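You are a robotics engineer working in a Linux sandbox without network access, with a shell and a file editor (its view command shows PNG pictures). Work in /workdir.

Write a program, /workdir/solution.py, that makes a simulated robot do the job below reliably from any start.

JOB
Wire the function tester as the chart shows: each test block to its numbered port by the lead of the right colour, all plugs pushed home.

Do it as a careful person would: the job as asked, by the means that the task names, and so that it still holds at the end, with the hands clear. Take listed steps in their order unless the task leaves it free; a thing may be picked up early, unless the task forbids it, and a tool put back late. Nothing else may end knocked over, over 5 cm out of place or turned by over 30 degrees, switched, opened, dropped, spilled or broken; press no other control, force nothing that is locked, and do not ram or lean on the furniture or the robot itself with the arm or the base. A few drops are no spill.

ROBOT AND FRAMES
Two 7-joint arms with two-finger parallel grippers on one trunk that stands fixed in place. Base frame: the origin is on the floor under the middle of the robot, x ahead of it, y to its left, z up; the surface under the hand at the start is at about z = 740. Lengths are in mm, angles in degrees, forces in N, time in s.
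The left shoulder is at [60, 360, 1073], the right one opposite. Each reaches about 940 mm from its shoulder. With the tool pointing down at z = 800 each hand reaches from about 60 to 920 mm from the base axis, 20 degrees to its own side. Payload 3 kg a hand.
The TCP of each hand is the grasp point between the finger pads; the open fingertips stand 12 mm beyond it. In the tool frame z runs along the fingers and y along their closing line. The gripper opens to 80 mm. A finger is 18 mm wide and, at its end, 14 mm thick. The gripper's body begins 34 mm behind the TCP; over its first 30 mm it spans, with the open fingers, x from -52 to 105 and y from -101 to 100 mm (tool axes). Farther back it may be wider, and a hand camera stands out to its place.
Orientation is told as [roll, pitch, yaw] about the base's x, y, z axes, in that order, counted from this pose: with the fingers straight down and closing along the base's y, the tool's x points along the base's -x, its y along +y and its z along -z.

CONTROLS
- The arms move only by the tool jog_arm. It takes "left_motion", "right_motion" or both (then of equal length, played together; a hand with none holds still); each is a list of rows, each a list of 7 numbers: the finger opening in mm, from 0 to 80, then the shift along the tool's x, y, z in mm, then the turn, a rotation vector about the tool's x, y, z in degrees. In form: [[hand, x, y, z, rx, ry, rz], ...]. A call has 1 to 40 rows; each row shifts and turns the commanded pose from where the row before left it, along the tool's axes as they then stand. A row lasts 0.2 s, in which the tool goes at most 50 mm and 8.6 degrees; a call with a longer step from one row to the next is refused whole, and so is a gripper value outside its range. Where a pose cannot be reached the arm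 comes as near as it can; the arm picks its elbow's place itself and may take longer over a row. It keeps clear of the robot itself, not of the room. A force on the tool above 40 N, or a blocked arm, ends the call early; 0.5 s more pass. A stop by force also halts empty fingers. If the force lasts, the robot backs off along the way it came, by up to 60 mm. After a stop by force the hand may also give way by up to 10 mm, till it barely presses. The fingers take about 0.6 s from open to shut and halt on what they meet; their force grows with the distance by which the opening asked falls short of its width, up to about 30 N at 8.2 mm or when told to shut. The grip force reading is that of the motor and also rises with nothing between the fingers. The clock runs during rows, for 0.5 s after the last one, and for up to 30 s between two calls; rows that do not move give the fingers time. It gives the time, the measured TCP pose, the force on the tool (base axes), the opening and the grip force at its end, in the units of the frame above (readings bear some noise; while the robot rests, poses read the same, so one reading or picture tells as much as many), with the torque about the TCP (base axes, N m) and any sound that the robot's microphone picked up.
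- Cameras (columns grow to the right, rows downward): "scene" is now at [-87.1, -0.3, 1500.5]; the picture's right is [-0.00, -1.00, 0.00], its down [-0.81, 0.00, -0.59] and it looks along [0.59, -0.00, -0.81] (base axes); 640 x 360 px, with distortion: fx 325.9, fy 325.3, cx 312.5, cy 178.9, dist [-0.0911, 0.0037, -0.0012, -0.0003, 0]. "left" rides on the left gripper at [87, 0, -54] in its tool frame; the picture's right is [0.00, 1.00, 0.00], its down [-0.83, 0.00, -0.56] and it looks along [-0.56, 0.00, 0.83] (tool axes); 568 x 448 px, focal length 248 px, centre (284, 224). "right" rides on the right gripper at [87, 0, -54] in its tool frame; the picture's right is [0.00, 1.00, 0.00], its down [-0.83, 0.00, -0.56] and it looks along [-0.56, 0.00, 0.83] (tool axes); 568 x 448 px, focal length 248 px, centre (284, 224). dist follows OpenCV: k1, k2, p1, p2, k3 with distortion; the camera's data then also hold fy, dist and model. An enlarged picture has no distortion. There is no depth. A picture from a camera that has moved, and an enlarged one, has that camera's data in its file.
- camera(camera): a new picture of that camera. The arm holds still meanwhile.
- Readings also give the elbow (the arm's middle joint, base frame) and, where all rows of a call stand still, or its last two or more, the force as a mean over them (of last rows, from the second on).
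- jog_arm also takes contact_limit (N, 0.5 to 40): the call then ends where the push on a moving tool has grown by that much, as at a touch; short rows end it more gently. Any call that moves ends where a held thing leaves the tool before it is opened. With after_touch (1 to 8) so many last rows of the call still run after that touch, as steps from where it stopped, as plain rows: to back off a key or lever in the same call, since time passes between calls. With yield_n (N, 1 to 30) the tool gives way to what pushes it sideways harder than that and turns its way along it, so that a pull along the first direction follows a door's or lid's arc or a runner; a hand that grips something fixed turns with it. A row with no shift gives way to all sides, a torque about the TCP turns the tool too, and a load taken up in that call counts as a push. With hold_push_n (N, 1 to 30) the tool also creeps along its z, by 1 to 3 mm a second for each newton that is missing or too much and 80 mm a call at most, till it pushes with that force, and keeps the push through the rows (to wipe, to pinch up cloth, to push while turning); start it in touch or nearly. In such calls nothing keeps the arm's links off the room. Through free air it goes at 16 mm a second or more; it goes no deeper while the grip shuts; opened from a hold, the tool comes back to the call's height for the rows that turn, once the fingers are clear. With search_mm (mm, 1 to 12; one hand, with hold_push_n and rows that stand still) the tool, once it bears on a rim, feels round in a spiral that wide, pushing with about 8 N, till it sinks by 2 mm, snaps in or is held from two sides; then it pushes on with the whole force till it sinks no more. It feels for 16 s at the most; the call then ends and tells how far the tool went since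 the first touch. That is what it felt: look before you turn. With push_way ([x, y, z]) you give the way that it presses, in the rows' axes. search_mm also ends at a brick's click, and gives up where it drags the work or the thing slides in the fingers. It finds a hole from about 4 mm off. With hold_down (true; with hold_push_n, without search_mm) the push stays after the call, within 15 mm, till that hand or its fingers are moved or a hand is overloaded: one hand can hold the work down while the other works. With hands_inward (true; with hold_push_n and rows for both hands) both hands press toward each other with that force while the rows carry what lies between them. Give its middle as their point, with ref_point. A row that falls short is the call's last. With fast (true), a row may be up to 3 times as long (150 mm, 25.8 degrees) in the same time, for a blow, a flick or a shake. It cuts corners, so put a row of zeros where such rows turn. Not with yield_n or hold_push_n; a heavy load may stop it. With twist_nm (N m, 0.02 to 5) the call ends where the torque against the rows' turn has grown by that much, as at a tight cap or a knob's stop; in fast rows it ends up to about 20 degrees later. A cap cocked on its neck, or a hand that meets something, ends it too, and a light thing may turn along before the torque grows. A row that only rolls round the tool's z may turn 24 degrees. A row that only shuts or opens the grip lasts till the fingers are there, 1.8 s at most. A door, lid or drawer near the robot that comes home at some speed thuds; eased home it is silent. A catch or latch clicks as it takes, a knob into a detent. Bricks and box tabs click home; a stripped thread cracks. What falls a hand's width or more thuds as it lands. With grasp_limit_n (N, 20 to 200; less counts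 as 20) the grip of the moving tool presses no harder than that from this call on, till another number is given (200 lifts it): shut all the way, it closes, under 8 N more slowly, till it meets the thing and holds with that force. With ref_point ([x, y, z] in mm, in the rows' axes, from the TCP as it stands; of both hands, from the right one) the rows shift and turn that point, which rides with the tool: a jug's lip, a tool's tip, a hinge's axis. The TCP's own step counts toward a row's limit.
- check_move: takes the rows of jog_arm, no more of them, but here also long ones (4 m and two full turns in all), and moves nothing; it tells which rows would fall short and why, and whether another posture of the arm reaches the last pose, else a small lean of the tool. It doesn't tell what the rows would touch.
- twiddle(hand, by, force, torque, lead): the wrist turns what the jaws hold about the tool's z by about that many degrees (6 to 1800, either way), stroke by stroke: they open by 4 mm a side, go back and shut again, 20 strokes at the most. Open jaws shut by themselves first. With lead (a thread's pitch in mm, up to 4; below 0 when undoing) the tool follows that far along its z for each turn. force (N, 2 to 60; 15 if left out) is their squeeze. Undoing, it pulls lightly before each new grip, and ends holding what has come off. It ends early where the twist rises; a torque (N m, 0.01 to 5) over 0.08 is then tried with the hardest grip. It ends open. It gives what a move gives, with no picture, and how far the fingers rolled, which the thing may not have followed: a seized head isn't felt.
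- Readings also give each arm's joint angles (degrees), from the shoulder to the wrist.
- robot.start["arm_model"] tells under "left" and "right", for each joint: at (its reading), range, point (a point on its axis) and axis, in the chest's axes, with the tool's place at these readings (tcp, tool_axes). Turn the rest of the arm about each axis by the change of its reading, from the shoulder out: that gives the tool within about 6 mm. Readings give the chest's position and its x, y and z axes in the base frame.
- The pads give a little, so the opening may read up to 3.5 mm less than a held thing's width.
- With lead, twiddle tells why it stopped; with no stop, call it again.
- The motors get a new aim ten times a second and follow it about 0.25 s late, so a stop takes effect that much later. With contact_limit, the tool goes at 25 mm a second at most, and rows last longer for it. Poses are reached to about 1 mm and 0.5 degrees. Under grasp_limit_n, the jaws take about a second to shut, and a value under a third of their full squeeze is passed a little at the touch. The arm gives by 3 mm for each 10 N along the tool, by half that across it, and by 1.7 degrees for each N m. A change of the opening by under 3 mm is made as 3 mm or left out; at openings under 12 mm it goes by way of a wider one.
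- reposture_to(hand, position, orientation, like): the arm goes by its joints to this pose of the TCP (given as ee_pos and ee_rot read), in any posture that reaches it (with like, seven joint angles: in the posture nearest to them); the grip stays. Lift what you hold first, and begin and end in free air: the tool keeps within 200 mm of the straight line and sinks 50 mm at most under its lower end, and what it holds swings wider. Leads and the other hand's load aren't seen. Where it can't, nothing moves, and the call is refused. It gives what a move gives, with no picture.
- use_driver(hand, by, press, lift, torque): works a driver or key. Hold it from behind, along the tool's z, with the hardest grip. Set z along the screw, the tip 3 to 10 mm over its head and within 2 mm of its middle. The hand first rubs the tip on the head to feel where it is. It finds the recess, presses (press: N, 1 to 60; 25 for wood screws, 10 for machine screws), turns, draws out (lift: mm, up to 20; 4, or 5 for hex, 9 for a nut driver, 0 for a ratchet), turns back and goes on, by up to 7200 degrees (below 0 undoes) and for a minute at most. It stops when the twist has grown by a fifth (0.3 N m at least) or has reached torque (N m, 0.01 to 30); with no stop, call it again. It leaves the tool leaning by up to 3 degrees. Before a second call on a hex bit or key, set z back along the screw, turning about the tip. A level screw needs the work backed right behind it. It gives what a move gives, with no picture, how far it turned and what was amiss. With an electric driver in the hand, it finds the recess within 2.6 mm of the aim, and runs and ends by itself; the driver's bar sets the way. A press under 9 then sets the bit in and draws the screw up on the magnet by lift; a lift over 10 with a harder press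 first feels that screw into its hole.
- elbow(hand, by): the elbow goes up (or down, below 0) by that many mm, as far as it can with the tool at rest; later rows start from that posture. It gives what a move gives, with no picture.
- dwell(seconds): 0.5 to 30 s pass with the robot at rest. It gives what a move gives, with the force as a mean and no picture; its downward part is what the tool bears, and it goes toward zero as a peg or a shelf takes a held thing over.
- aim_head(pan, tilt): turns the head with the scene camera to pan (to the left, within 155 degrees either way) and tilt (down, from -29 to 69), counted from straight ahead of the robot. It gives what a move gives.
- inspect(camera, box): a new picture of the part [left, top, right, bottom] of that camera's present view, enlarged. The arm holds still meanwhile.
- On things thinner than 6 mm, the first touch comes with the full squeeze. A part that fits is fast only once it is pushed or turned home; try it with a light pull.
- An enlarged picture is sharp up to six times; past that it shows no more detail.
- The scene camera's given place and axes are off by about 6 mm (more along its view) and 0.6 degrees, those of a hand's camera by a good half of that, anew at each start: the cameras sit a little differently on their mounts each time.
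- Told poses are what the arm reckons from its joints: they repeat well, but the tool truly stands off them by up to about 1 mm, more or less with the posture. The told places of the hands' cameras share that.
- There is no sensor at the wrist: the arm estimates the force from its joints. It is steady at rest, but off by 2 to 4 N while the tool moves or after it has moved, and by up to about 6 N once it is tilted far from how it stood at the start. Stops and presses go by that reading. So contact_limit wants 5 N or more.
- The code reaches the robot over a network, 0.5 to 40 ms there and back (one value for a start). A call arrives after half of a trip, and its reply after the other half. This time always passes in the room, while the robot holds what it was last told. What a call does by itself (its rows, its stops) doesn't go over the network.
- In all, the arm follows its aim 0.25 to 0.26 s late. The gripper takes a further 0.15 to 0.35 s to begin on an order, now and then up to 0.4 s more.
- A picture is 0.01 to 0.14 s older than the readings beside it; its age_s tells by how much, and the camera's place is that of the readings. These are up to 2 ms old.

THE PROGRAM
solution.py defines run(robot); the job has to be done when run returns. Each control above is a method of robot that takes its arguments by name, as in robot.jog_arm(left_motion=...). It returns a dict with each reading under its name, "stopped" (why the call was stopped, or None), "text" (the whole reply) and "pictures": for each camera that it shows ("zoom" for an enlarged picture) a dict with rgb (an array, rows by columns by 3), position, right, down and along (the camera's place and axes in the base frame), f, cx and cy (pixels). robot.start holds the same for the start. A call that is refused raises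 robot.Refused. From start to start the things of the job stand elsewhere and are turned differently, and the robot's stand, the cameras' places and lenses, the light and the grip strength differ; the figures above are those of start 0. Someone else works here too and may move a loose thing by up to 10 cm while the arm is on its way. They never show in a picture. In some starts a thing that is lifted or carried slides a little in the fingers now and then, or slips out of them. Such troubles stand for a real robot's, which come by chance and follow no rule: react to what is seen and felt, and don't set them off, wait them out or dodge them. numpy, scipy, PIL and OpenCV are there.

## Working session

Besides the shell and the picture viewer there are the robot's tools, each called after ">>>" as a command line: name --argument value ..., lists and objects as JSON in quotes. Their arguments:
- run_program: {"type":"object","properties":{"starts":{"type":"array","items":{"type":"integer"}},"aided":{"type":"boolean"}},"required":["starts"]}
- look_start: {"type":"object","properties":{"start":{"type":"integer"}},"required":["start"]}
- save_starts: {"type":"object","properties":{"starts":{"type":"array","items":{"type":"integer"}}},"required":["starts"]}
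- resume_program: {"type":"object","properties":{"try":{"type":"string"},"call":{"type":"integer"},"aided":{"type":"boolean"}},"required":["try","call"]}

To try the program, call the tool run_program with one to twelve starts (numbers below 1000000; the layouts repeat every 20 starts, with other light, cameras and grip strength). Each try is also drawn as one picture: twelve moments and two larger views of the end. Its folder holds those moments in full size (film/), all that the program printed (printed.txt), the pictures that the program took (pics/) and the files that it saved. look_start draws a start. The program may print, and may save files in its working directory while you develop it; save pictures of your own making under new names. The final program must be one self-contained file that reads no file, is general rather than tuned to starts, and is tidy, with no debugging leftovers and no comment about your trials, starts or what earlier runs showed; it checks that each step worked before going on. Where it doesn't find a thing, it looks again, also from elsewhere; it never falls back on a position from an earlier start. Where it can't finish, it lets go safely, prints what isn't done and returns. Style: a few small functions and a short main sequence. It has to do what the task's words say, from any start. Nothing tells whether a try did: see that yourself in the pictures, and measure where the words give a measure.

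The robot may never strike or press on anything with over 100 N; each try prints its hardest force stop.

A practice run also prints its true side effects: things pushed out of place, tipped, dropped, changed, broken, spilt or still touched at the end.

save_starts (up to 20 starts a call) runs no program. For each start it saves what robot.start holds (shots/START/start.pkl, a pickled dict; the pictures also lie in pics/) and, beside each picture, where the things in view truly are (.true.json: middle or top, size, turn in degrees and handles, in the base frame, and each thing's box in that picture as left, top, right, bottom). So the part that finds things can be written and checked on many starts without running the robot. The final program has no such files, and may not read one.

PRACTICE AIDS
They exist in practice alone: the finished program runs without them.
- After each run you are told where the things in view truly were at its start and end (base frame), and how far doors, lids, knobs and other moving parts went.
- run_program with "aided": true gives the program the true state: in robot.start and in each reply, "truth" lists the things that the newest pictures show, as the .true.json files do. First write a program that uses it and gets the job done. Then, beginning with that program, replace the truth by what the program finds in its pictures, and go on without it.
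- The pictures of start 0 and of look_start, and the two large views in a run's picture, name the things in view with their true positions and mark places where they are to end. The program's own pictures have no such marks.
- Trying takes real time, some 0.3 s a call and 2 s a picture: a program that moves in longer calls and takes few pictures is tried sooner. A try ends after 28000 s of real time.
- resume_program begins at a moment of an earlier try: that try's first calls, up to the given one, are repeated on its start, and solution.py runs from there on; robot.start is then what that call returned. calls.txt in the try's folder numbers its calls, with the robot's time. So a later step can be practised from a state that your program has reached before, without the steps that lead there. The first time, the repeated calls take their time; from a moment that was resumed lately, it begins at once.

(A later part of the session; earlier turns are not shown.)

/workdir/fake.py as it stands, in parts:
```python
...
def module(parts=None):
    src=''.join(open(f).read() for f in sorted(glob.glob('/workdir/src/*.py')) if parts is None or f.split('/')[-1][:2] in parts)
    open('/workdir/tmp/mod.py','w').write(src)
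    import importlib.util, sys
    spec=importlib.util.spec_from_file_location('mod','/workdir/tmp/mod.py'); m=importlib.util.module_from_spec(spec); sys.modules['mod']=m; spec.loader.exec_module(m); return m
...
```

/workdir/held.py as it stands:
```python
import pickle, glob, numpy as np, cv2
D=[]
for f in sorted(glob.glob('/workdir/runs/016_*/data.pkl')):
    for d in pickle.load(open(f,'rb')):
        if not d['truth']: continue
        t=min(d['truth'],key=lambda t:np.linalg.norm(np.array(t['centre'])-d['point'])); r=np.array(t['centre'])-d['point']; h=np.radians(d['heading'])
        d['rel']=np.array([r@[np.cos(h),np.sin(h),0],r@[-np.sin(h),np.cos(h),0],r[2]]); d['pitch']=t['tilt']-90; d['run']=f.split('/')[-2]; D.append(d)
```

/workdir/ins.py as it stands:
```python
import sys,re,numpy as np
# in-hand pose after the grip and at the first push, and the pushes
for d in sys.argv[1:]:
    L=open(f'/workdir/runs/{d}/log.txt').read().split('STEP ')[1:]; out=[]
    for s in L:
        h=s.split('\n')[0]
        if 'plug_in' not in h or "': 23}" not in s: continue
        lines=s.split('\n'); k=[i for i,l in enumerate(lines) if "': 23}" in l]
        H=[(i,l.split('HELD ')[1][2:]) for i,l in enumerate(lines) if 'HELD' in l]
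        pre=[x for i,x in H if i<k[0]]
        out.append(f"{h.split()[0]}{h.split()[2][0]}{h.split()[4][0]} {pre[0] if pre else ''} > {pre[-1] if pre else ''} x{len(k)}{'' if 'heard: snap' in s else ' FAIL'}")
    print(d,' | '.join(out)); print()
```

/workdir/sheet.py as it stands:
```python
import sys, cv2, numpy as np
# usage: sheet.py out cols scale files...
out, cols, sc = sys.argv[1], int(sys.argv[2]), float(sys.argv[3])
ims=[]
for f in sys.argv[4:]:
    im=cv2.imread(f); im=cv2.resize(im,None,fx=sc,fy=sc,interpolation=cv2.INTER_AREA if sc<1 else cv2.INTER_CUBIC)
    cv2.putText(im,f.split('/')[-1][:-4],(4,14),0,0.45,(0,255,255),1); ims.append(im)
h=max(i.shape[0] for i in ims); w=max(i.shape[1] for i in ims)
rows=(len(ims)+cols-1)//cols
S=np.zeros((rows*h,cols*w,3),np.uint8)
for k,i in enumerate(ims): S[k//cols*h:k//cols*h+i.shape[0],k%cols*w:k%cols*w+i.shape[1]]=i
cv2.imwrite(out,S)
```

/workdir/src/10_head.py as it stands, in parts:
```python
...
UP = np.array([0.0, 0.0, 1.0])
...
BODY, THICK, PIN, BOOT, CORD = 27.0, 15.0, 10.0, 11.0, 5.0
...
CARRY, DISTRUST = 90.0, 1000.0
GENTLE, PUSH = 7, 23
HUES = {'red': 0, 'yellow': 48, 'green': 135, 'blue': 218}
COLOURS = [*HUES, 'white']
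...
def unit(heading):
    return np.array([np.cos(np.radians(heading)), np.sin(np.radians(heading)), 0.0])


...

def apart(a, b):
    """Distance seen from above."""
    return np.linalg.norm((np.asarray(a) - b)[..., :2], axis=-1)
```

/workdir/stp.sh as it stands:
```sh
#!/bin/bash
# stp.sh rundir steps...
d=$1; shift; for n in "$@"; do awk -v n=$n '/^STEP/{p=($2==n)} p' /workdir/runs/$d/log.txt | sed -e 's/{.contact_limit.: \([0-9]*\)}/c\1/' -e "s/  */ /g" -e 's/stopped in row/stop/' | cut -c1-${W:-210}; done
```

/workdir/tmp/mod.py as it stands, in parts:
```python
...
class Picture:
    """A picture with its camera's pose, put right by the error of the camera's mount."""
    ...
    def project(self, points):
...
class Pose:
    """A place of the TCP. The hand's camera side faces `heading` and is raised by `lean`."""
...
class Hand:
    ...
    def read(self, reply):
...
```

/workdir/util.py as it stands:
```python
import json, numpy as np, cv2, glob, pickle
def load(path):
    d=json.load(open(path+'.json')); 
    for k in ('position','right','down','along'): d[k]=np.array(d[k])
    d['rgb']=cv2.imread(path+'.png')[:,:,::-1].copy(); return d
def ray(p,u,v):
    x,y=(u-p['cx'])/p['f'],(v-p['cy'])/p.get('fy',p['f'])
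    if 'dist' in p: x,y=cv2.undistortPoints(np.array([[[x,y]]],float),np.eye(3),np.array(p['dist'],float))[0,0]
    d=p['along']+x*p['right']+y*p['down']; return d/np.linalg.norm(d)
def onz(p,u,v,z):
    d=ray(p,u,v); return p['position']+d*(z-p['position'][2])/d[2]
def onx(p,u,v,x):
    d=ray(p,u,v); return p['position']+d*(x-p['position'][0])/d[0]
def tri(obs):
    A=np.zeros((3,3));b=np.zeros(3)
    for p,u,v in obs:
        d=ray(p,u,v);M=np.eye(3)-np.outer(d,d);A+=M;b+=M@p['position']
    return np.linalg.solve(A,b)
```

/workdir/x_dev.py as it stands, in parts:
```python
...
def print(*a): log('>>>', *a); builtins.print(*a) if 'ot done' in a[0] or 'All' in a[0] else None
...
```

View /workdir/tmp/a.png

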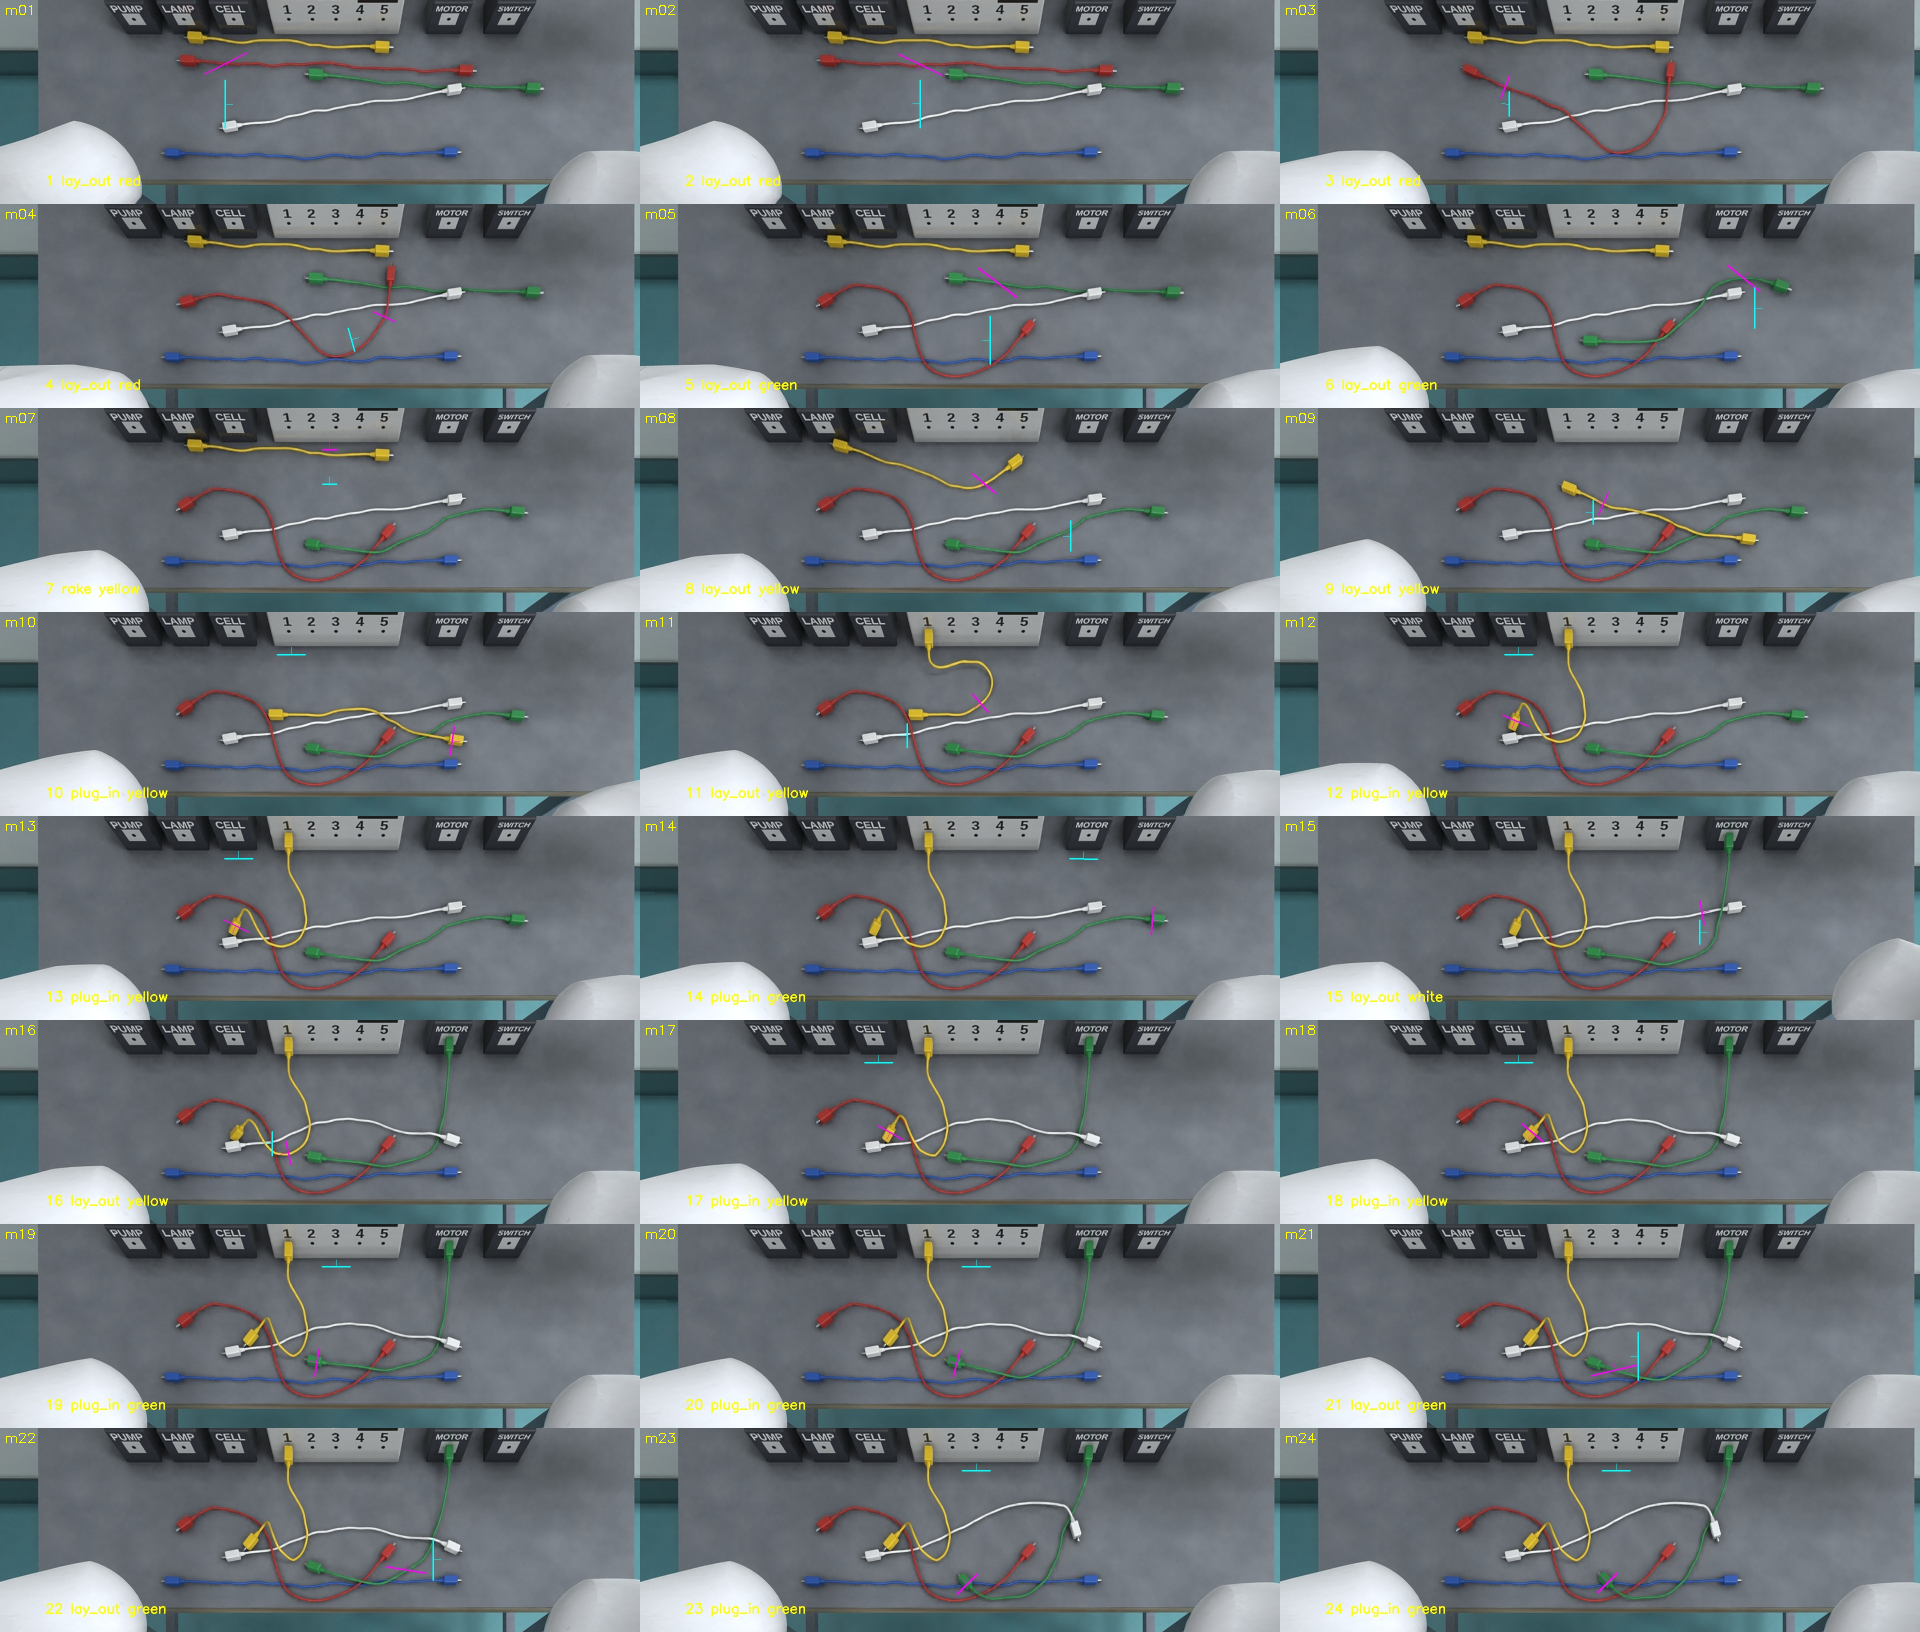

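```bash
cd /workdir && cat x_t3.py; python3 -c "
from held import *
import collections
print(collections.Counter(d['colour'] for d in D)); d=D[0]; print(d.keys(), d['zoom']['rgb'].shape, d['zoom']['f'], d['truth'][0])
W=[d for d in D if d['colour']=='white'][:8]+[d for d in D if d['colour']!='white'][::9][:4]
ims=[cv2.resize(d['zoom']['rgb'],None,fx=.6,fy=.6) for d in W]
while len(ims)%4: ims.append(ims[0]*0)
cv2.imwrite('tmp/a.png',np.vstack([np.hstack(ims[i:i+4]) for i in range(0,len(ims),4)])[:,:,::-1]); print([(d['pitch'],d['rel'].round(1)) for d in W])
"
```

```text
def run(robot):
    hands, head, wall = setup(robot)
    bench = Bench(wall, {'red':[0,4],'blue':[1,6],'yellow':[2,3],'green':[5,8],'white':[7,9]}, [0, 1, 2, 8, 9], [3, 4, 5, 6, 7])
    table = survey(head, hands, wall)
    cl = {c: table.clearances(c) for c in COLOURS}
    rng = np.random.default_rng(int(wall.middle[0] * 10)); data = []
    for colour in COLOURS:
        steps = [s for e in bench.ends(table, colour) for h in hands for s in plugging_steps(bench, table, cl[colour], e, h)]
        step = next((s for s in sorted(steps, key=lambda s: s.cost) if s.hand.reaches(s.pose.at_height(150), s.pose)), None)
        if step is None: continue
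        hand = step.hand
        try:
            view = look_down(step, wall)
            plug = min(view.plugs(colour), key=lambda p: apart(p.point, step.end.plug.point))
            for lean in (15, rng.uniform(-25, -5), rng.uniform(0, 10), rng.uniform(22, 35)):
                pose = over_table(plug.point - rng.uniform(0, 5) * unit(plug.heading), hand.turned(plug.heading), lean, rng.choice([1.5, 1.5, 6]) if lean < 20 else 1.5)
                if bench.room(pose, 28) < 3 or not hand.reaches(pose.at_height(60), pose): continue
                hand.go(pose.at_height(60)); hand.go(pose, contact_limit=8); hand.grip(0)
                up = Pose(at_height(pose.point, 70), pose.heading, 15)
                hand.move(pose.at_height(50), up)
                whole = hand.camera.look()
                z = hand.camera.zoom(hand.pose.point + np.array([[a, b, c] for a in (-20, 42) for b in (-15, 15) for c in (-8, 25)]) @ hand.axes.T)
                ps = [t for t in robot.dwell(seconds=0.5).get('truth', []) if t['name'] == colour + ' plug']
                data.append(dict(colour=colour, whole=whole.data, zoom=z.data, error=hand.camera.error, point=hand.pose.point, axes=hand.axes, heading=hand.pose.heading, lean=hand.pose.lean, grip_lean=lean, truth=ps, width=hand.width, side=hand.side))
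                hand.move(pose.at_height(50), pose, contact_limit=8); hand.grip(28); hand.move(pose.at_height(60))
        except Exception as e: log('fail', colour, repr(e))
        hand.grip(28); hand.park()
    pickle.dump(data, open('data.pkl', 'wb')); log(len(data))
Counter({'red': 16, 'blue': 16, 'green': 10, 'white': 5})
dict_keys(['colour', 'whole', 'zoom', 'error', 'point', 'axes', 'heading', 'lean', 'grip_lean', 'truth', 'width', 'side', 'rel', 'pitch', 'run']) (448, 568, 3) 628.0 {'name': 'red plug', 'centre': [452.0, 377.0, 747.0], 'size': [15.0, 15.0, 48.0], 'yaw': 96.0, 'tilt': 90, 'foot_top_z': [740.0, 755.0]}
[(0, array([ 2.8, -0.1, -6.4])), (33, array([11.5, -0. , -7.5])), (11, array([ 4.8,  0.5, -5.9])), (-14, array([ 2.7,  0.3, -8.5])), (0, array([ 6. ,  0.4, -8.2])), (1, array([ 4. , -0.6, -7. ])), (-8, array([  9.7,  -0.5, -11.4])), (0, array([  2.4,  -0. , -12. ])), (22, array([ 5.5,  0.7, -5.7]))]
```

View /workdir/tmp/a.png

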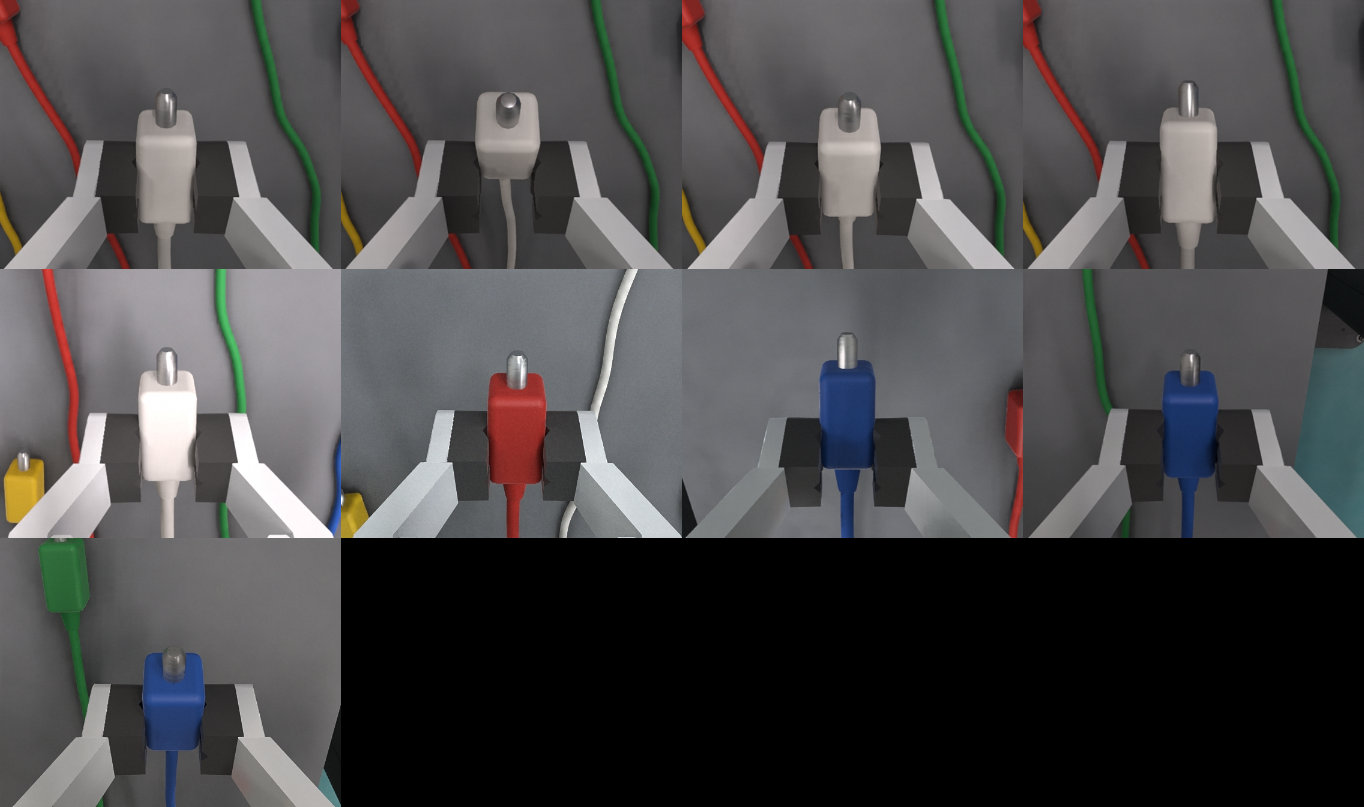

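```bash
cd /workdir && cat > src/65_held.py <<'EOF'


# ---------------------------------------------------------------- the plug in the hand

@lru_cache
def plug_parts(roll):
    """Points on the body, boot, cord and pin of a plug that points along x, and whether each has the lead's colour."""
    def rod(*rings):
        return np.array([[along, *(radius * unit(turn)[:2])] for along, radius in rings for turn in range(0, 360, 30)])

    half = np.array([BODY, THICK, THICK]) / 2 - 0.3
    body = np.vstack([corner * (half - cut) for corner in product((-1, 1), repeat=3) for cut in 1.1 * (1 - np.eye(3))])
    return [(Rotation.from_euler('x', roll, degrees=True).apply(body), 255), (rod((-half[0], 4.6), (-half[0] - BOOT, 2.9)), 255),
            (rod((-half[0], 2.3), (-70, 2.3)), 255), (rod((half[0], 2.6), (half[0] + PIN - 1, 2.6)), 0)]


def held_evidence(picture, pose, colour):
    """1 where the picture shows the colour of the plug in a hand with that pose, -1 where it does not."""
    rgb = cv2.GaussianBlur(np.float32(picture.rgb), (0, 0), 1)
    u, v = picture.project(pose.point + 5 * unit(pose.heading) - 3 * UP).astype(int)
    own = np.median(rgb[v - 25:v + 25, u - 25:u + 25], (0, 1))
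    strength, share = (rgb.min(-1), WHITE_SHARE) if colour == 'white' else (rgb @ (own - own.mean()), 0.45)
    plug, ground = np.median(strength[v - 25:v + 25, u - 25:u + 25]), np.median(strength[:120])
    evidence = np.clip(4 * ((strength - ground) / max(plug - ground, 1) - share) / (share / 0.45), -1, 1)
    evidence[int(picture.project(pose.point - 26 * unit(pose.heading) - 8 * UP)[1]):] = 0
    return np.float32(evidence)


def fit_held(picture, pose, colour, roll):
    """The middle of the held plug's body from the TCP (ahead, left, up), and how far its pin points up."""
    evidence, frame = held_evidence(picture, pose, colour), np.array([unit(pose.heading), unit(pose.heading + 90), UP])

    def misfit(x):
        outline, pitch = np.zeros(evidence.shape, np.uint8), Rotation.from_euler('y', -x[3], degrees=True)
        for points, shade in plug_parts(roll):
            pixels = picture.project(pose.point + (x[:3] + pitch.apply(points)) @ frame) - 0.5
            cv2.fillConvexPoly(outline, cv2.convexHull(np.int32(16 * pixels)), shade, cv2.LINE_AA, 4)
        return -np.vdot(np.float32(outline), evidence) / 255

    best = min((descend(misfit, [5, 0, -8, pitch], [3, 1.5, 3, 10], 3) for pitch in (-25, 0, 20)), key=misfit)
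    return best[:3], best[3]
EOF
python3 - <<'EOF'
import re
p='/workdir/src/10_head.py'; s=open(p).read()
s=s.replace('''def apart(a, b):
    """Distance seen from above."""
    return np.linalg.norm((np.asarray(a) - b)[..., :2], axis=-1)
''','''def apart(a, b):
    """Distance seen from above."""
    return np.linalg.norm((np.asarray(a) - b)[..., :2], axis=-1)


def descend(misfit, start, steps, tolerance):
    """The values near `start` for which the misfit is least."""
    simplex = start + np.vstack([np.zeros(len(steps)), np.diag(steps)])
    return minimize(misfit, start, method='Nelder-Mead', options={'initial_simplex': simplex, 'xatol': 0.1, 'fatol': tolerance}).x
''').replace("GENTLE, PUSH = 7, 23","GENTLE, PUSH = 7, 23\nWHITE_SHARE = 0.25")
open(p,'w').write(s)
EOF
cat > t_held2.py <<'EOF'
import sys, time
from held import *
from fake import module
m = module()
np.set_printoptions(precision=1, suppress=True, linewidth=200)
def go(DD):
    E=[]
    for d in DD:
        x,p=m.fit_held(m.Picture(d['zoom'],d['error']), m.Pose(d['point'],d['heading'],d['lean']), d['colour'], 0)
        E.append([*(x-d['rel']),p-d['pitch']])
    return np.array(E)
t=time.time(); E=go([d for d in D if d['colour']!='white']); print('col',E.mean(0),E.std(0),abs(E).max(0),time.time()-t)
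for s in (0.1,0.15,0.2,0.25,0.3):
    m.WHITE_SHARE=s; E=go([d for d in D if d['colour']=='white']); print(s,E.mean(0),E.std(0),E[:,2],E[:,3])
EOF
python3 t_held2.py
```

```text
col [-0.4  0.  -0.6 -1.8] [1.  1.1 0.8 1.1] [2.8 2.1 2.1 4.7] 3.460810661315918
0.1 [ 11.2   0.    5.9 -14. ] [21.5  0.6 13.5 24.1] [-0.4 32.9  0.5 -1.8 -1.8] [ -1.5 -62.1  -2.3  -2.7  -1.3]
0.15 [ 0.5 -0.2 -0.8 -1.6] [0.9 0.2 1.1 0.9] [-0.5  0.2  0.5 -2.3 -1.9] [-1.6 -0.3 -2.2 -2.9 -1.1]
0.2 [-0.4 -0.3 -2.1 -2.3] [1.3 0.2 1.5 1.6] [-0.8 -4.2 -0.1 -2.4 -2.9] [-1.9 -5.3 -2.  -1.9 -0.5]
0.25 [ 0.1 -0.3 -1.3 -1. ] [1.1 0.2 1.4 0.5] [-0.9  0.1  0.  -2.9 -3. ] [-0.9 -1.  -1.8 -1.  -0.3]
0.3 [-0.2 -0.3 -1.8 -1.1] [1.3 0.2 1.7 0.7] [-1.5 -0.  -0.1 -3.3 -4.2] [-1.  -0.2 -1.8 -1.9 -0.4]
```

```bash
cd /workdir && cat > t_held3.py <<'EOF'
from t_held2 import *
from itertools import product
m.WHITE_SHARE=0.25
for L,H,c,rb0,rp in [(13.2,7.2,1.1,4.6,2.6),(13.5,7.2,1.1,4.6,2.6),(13.2,7.2,1.6,4.6,2.6),(13.5,7.4,1.6,4.6,2.6),(13.5,7.5,2.0,4.6,2.6),(13.2,7.2,1.1,4.2,2.6),(13.2,7.2,1.1,4.6,3.0),(13.0,7.3,1.1,4.6,2.6)]:
    def parts(roll):
        rod=lambda *rings: np.array([[a, *(r * m.unit(t)[:2])] for a, r in rings for t in range(0, 360, 30)])
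        half=np.array([L,H,H]); body = np.vstack([k * (half - cut) for k in product((-1, 1), repeat=3) for cut in c * (1 - np.eye(3))])
        return [(body,255),(rod((-L,rb0),(-L-11,2.9)),255),(rod((-L,2.3),(-70,2.3)),255),(rod((L,rp),(L+9,rp)),0)]
    P=parts(0); m.plug_parts=lambda roll:P
    E=go([d for d in D if d['colour']!='white']); Wh=go([d for d in D if d['colour']=='white']); print(L,H,c,rb0,rp,E.mean(0),E.std(0),Wh.mean(0),Wh.std(0))
EOF
sed -i 's/^t=time.time(); E=go/if __name__=="__main__": t=time.time(); E=go/; /^for s in/,$d' t_held2.py; python3 t_held3.py
```

```text
13.2 7.2 1.1 4.6 2.6 [-0.4  0.  -0.6 -1.8] [1.  1.1 0.8 1.1] [ 0.1 -0.3 -1.3 -1. ] [1.1 0.2 1.4 0.5]
13.5 7.2 1.1 4.6 2.6 [-0.9 -0.  -1.  -1.2] [1.  1.1 0.8 1.1] [-0.5 -0.3 -1.9 -1.1] [1.1 0.2 1.3 0.7]
13.2 7.2 1.6 4.6 2.6 [ 0.4  0.   0.5 -1.6] [1.1 1.1 0.8 1.2] [ 1.  -0.2 -0.4 -0.7] [1.2 0.2 1.5 0.9]
13.5 7.4 1.6 4.6 2.6 [-1.2 -0.  -1.6 -1.8] [1.  1.1 0.8 1.1] [-0.6 -0.3 -2.4 -0.8] [1.2 0.2 1.5 0.8]
13.5 7.5 2.0 4.6 2.6 [-1.3 -0.  -1.9 -2.1] [1.  1.1 0.9 1.2] [-0.7 -0.3 -2.7 -0.9] [1.3 0.2 1.6 1.2]
13.2 7.2 1.1 4.2 2.6 [-0.4  0.  -0.5 -2. ] [1.  1.1 0.8 1.1] [ 0.1 -0.3 -1.3 -1.7] [1.1 0.2 1.3 0.7]
13.2 7.2 1.1 4.6 3.0 [-0.6 -0.  -1.  -3.4] [1.1 1.1 0.8 1.4] [-0.1 -0.3 -1.9 -3.2] [1.2 0.2 1.4 0.8]
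13.0 7.3 1.1 4.6 2.6 [-0.8 -0.  -1.3 -2.7] [1.1 1.1 0.8 1.1] [-0.4 -0.3 -2.2 -2. ] [1.1 0.2 1.5 0.7]
```

```bash
cd /workdir && ./stp.sh 015_start2 2; ./stp.sh 015_start0 25 26; ./stp.sh 015_start7 13 15 18; python3 ins.py 015_start{2,3,7,0,4,12} | tr '|' '\n' | grep -o 't[0-9]* x[0-9].*' | sort | uniq -c | tr '\n' ';'
```

```text
STEP 2 lay_out yellow 2 left cost 95 open 68 [457.5 106.1 14. ] 153 -9 -> [383.5 253.1 21. ] 90 gap 66 1.2s
 83s l 14 [456.9 105.8 90.5] 153 -9 w 68.1 F [-0.8 -0.4 0.2] [ 3 15 23 146 -32 11 30] 
 87s l 3 c7 [456.7 105.9 13.8] 153 -9 w 68.1 F [-0.8 -1.5 -0.1] [ 18 28 5 140 -50 2 46] stop 3 (left hand): passed its limit at 40 N (the 
>>> Trying otherwise: the left hand did not get where it was sent.
 88s l 4 [456.7 106.3 150.2] 153 -9 w 68.1 F [1.3 0.5 0.7] [ -8 4 39 148 -11 18 14] 
 91s l 12 [380.4 539.3 319.8] 180 0 w 68.1 F [ 0.5 -0.6 -0.1] [-32 -31 2 151 2 60 -31] 
 empty [0, 1, 2, 3, 4, 5, 6, 7, 8, 9]
STEP 25 lay_out green 5 right cost 95 open 68 [258.5 -82.1 12.7] -2 0 -> [ 325. -114.3 21. ] -90 gap 263 0.7s
 1054s r 18 [ 283.6 -182.3 186. ] -41 1 w 68.0 F [-0.7 -0.2 -0.4] [ 76 -43 -49 172 -44 50 -70] 
 1056s r 7 [257.4 -83.3 87.9] -2 0 w 68.0 F [-0.3 0.2 -1.1] [ 143 -4 -93 166 -18 14 -110] 
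 1060s r 3 c7 [258.1 -90.2 12.3] -2 0 w 68.0 F [0.5 0.1 0.1] [ 163 -34 -129 154 -86 26 -62] stop 3 (right hand): changed by as much as was ask 
>>> Trying otherwise: the right hand did not get where it was sent.
 1062s r 4 [257.9 -89.6 149.4] -2 0 w 68.0 F [-2.6 1.2 -1.7] [116 -38 -74 163 -57 45 -84] 
 1066s r 18 [ 353.8 -442. 284.5] -141 0 w 68.0 F [-1.8 0.7 -0.8] [ 35 -62 -48 160 -43 75 -18] 
 1068s r 5 [ 381. -539. 321.8] -180 0 w 68.0 F [-1. 0.4 -1.5] [ 29 -51 -50 148 -39 74 4] 
 empty [0, 1, 2, 4, 5, 6, 7, 9]
STEP 26 lay_out green 5 right cost 695 open 68 [258.5 -82.2 12.7] -3 0 -> [ 325. -114.3 21. ] -90 gap 262 0.7s
 1074s r 18 [ 284.6 -182.6 186.5] -41 0 w 68.0 F [-1.8 0.6 -0.1] [ 77 -44 -50 171 -45 50 -69] 
 1076s r 7 [258.3 -82. 89.7] -3 0 w 68.0 F [-1.1 -1. -0.2] [ 140 -6 -93 165 -25 15 -105] 
 1080s r 3 c7 [257.3 -90.3 12.6] -3 0 w 68.0 F [-1. -1.5 0.2] [ 163 -34 -129 154 -87 25 -61] stop 3 (right hand): changed by as much as was ask 
>>> Trying otherwise: the right hand did not get where it was sent.
 1082s r 4 [257.8 -90. 149.2] -3 0 w 68.0 F [-0.3 1.1 -0.1] [115 -38 -74 163 -57 44 -83] 
 1086s r 18 [ 353. -441.7 284.8] -142 0 w 68.0 F [-1.5 1.8 -0.7] [ 35 -62 -48 160 -43 76 -17] 
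 1087s r 5 [ 379.8 -540. 322. ] -180 0 w 68.0 F [ 0. 0.6 -3. ] [ 29 -52 -51 148 -39 74 4] 
 empty [0, 1, 2, 4, 5, 6, 7, 9]
STEP 13 lay_out yellow 3 left cost 129 open 68 [543. 2.3 14. ] 136 -9 -> [434.7 -6.7 21. ] 90 gap 80 0.9s
 473s l 17 [540.6 0.8 90.5] 136 -9 w 68.0 F [ 0. -2.2 -0.1] [ 13 30 21 121 -22 22 7] 
 477s l 3 c7 [545.9 6.1 17.3] 136 -9 w 68.0 F [ 0.7 -1.4 -0.7] [ 18 39 15 118 -26 15 10] stop 3 (left hand): changed by as much as was aske 
>>> Trying otherwise: the left hand did not get where it was sent.
 478s l 4 [544.5 4.6 150.7] 136 -9 w 68.0 F [ 1.4 -2.6 -0.4] [ 10 22 25 122 -17 28 3] 
 482s l 15 [380.1 540.5 318.5] 180 0 w 68.0 F [ 0.4 -2.6 -0.3] [-26 -31 -2 151 -1 60 -28] 
 empty [0, 1, 3, 6, 7, 9]
STEP 15 lay_out yellow 3 left cost 137 open 33 [553.7 62.5 14. ] 172 -9 -> [419.7 4.4 21. ] 97 gap 69 1.0s
 526s l 16 [554.7 63.5 89.2] 172 -9 w 32.8 F [ 0.2 -1.5 -0.1] [ 5 28 23 125 -35 24 49] 
 530s l 3 c7 [554.6 61.5 14.7] 172 -9 w 32.8 F [-0.5 -1.4 3.2] [ 12 37 14 121 -43 17 56] stop 3 (left hand): changed by as much as was aske 
>>> Trying otherwise: the left hand did not get where it was sent.
 531s l 4 [553.9 62.3 149.2] 172 -9 w 32.8 F [ 1.9 -1.5 -1.2] [ 2 20 28 126 -26 29 42] 
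 534s l 14 [377.9 539.5 319.3] 180 0 w 32.8 F [ 0.3 -3. 0.3] [-28 -31 -1 151 0 60 -29] 
 empty [0, 1, 3, 6, 7, 9]
STEP 18 lay_out yellow 3 left cost 139 open 53 [563.4 -12.5 14. ] 151 -9 -> [434.7 -74.7 21. ] 90 gap 59 0.9s
 576s l 18 [562. -12.1 88.8] 151 -9 w 52.9 F [ 1.1 -2.8 2. ] [ 15 33 20 115 -26 26 25] 
 579s l 3 c7 [557.8 -25.6 31.8] 151 -9 w 52.9 F [ 3.2 -1.4 3.4] [ 20 40 15 112 -29 21 29] stop 3 (left hand): changed by as much as was aske 
>>> Trying otherwise: the left hand did not get where it was sent.
 580s l 3 [555.4 -25.2 148.1] 151 -9 w 52.9 F [ 1.6 -2.4 -0.5] [ 15 26 23 116 -21 31 23] 
 584s l 16 [379.1 538.8 322.2] 180 0 w 52.9 F [-1. -3.1 0.2] [-22 -32 -6 151 -3 60 -26] 
 empty [0, 1, 3, 6, 7, 9]
      1 t54 x7 FAIL ;      1 t56 x7 FAIL ;      1 t61 x7 FAIL ;      1 t73 x7 FAIL ;      1 t76 x7 FAIL ;      1 t77 x7 FAIL ;      2 t79 x7 FAIL ;      1 t81 x7 FAIL ;      1 t83 x7 FAIL ;      2 t86 x1 ;      1 t87 x1 ;      1 t88 x1;      1 t88 x1 ;      3 t89 x1 ;      3 t90 x1;     26 t90 x1 ;      2 t91 x1;     16 t91 x1 ;      2 t92 x1 ;      1 t93 x1 ;      1 t96 x3 ;      1 t97 x7 FAIL ;
```

```bash
cd /workdir && python3 sheet.py tmp/a.png 2 0.75 runs/015_start2/m02.jpg runs/015_start0/m25.jpg runs/015_start7/m13.jpg runs/015_start7/m15.jpg runs/015_start7/m18.jpg runs/015_start4/m08.jpg
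```

```text
(no output)
```

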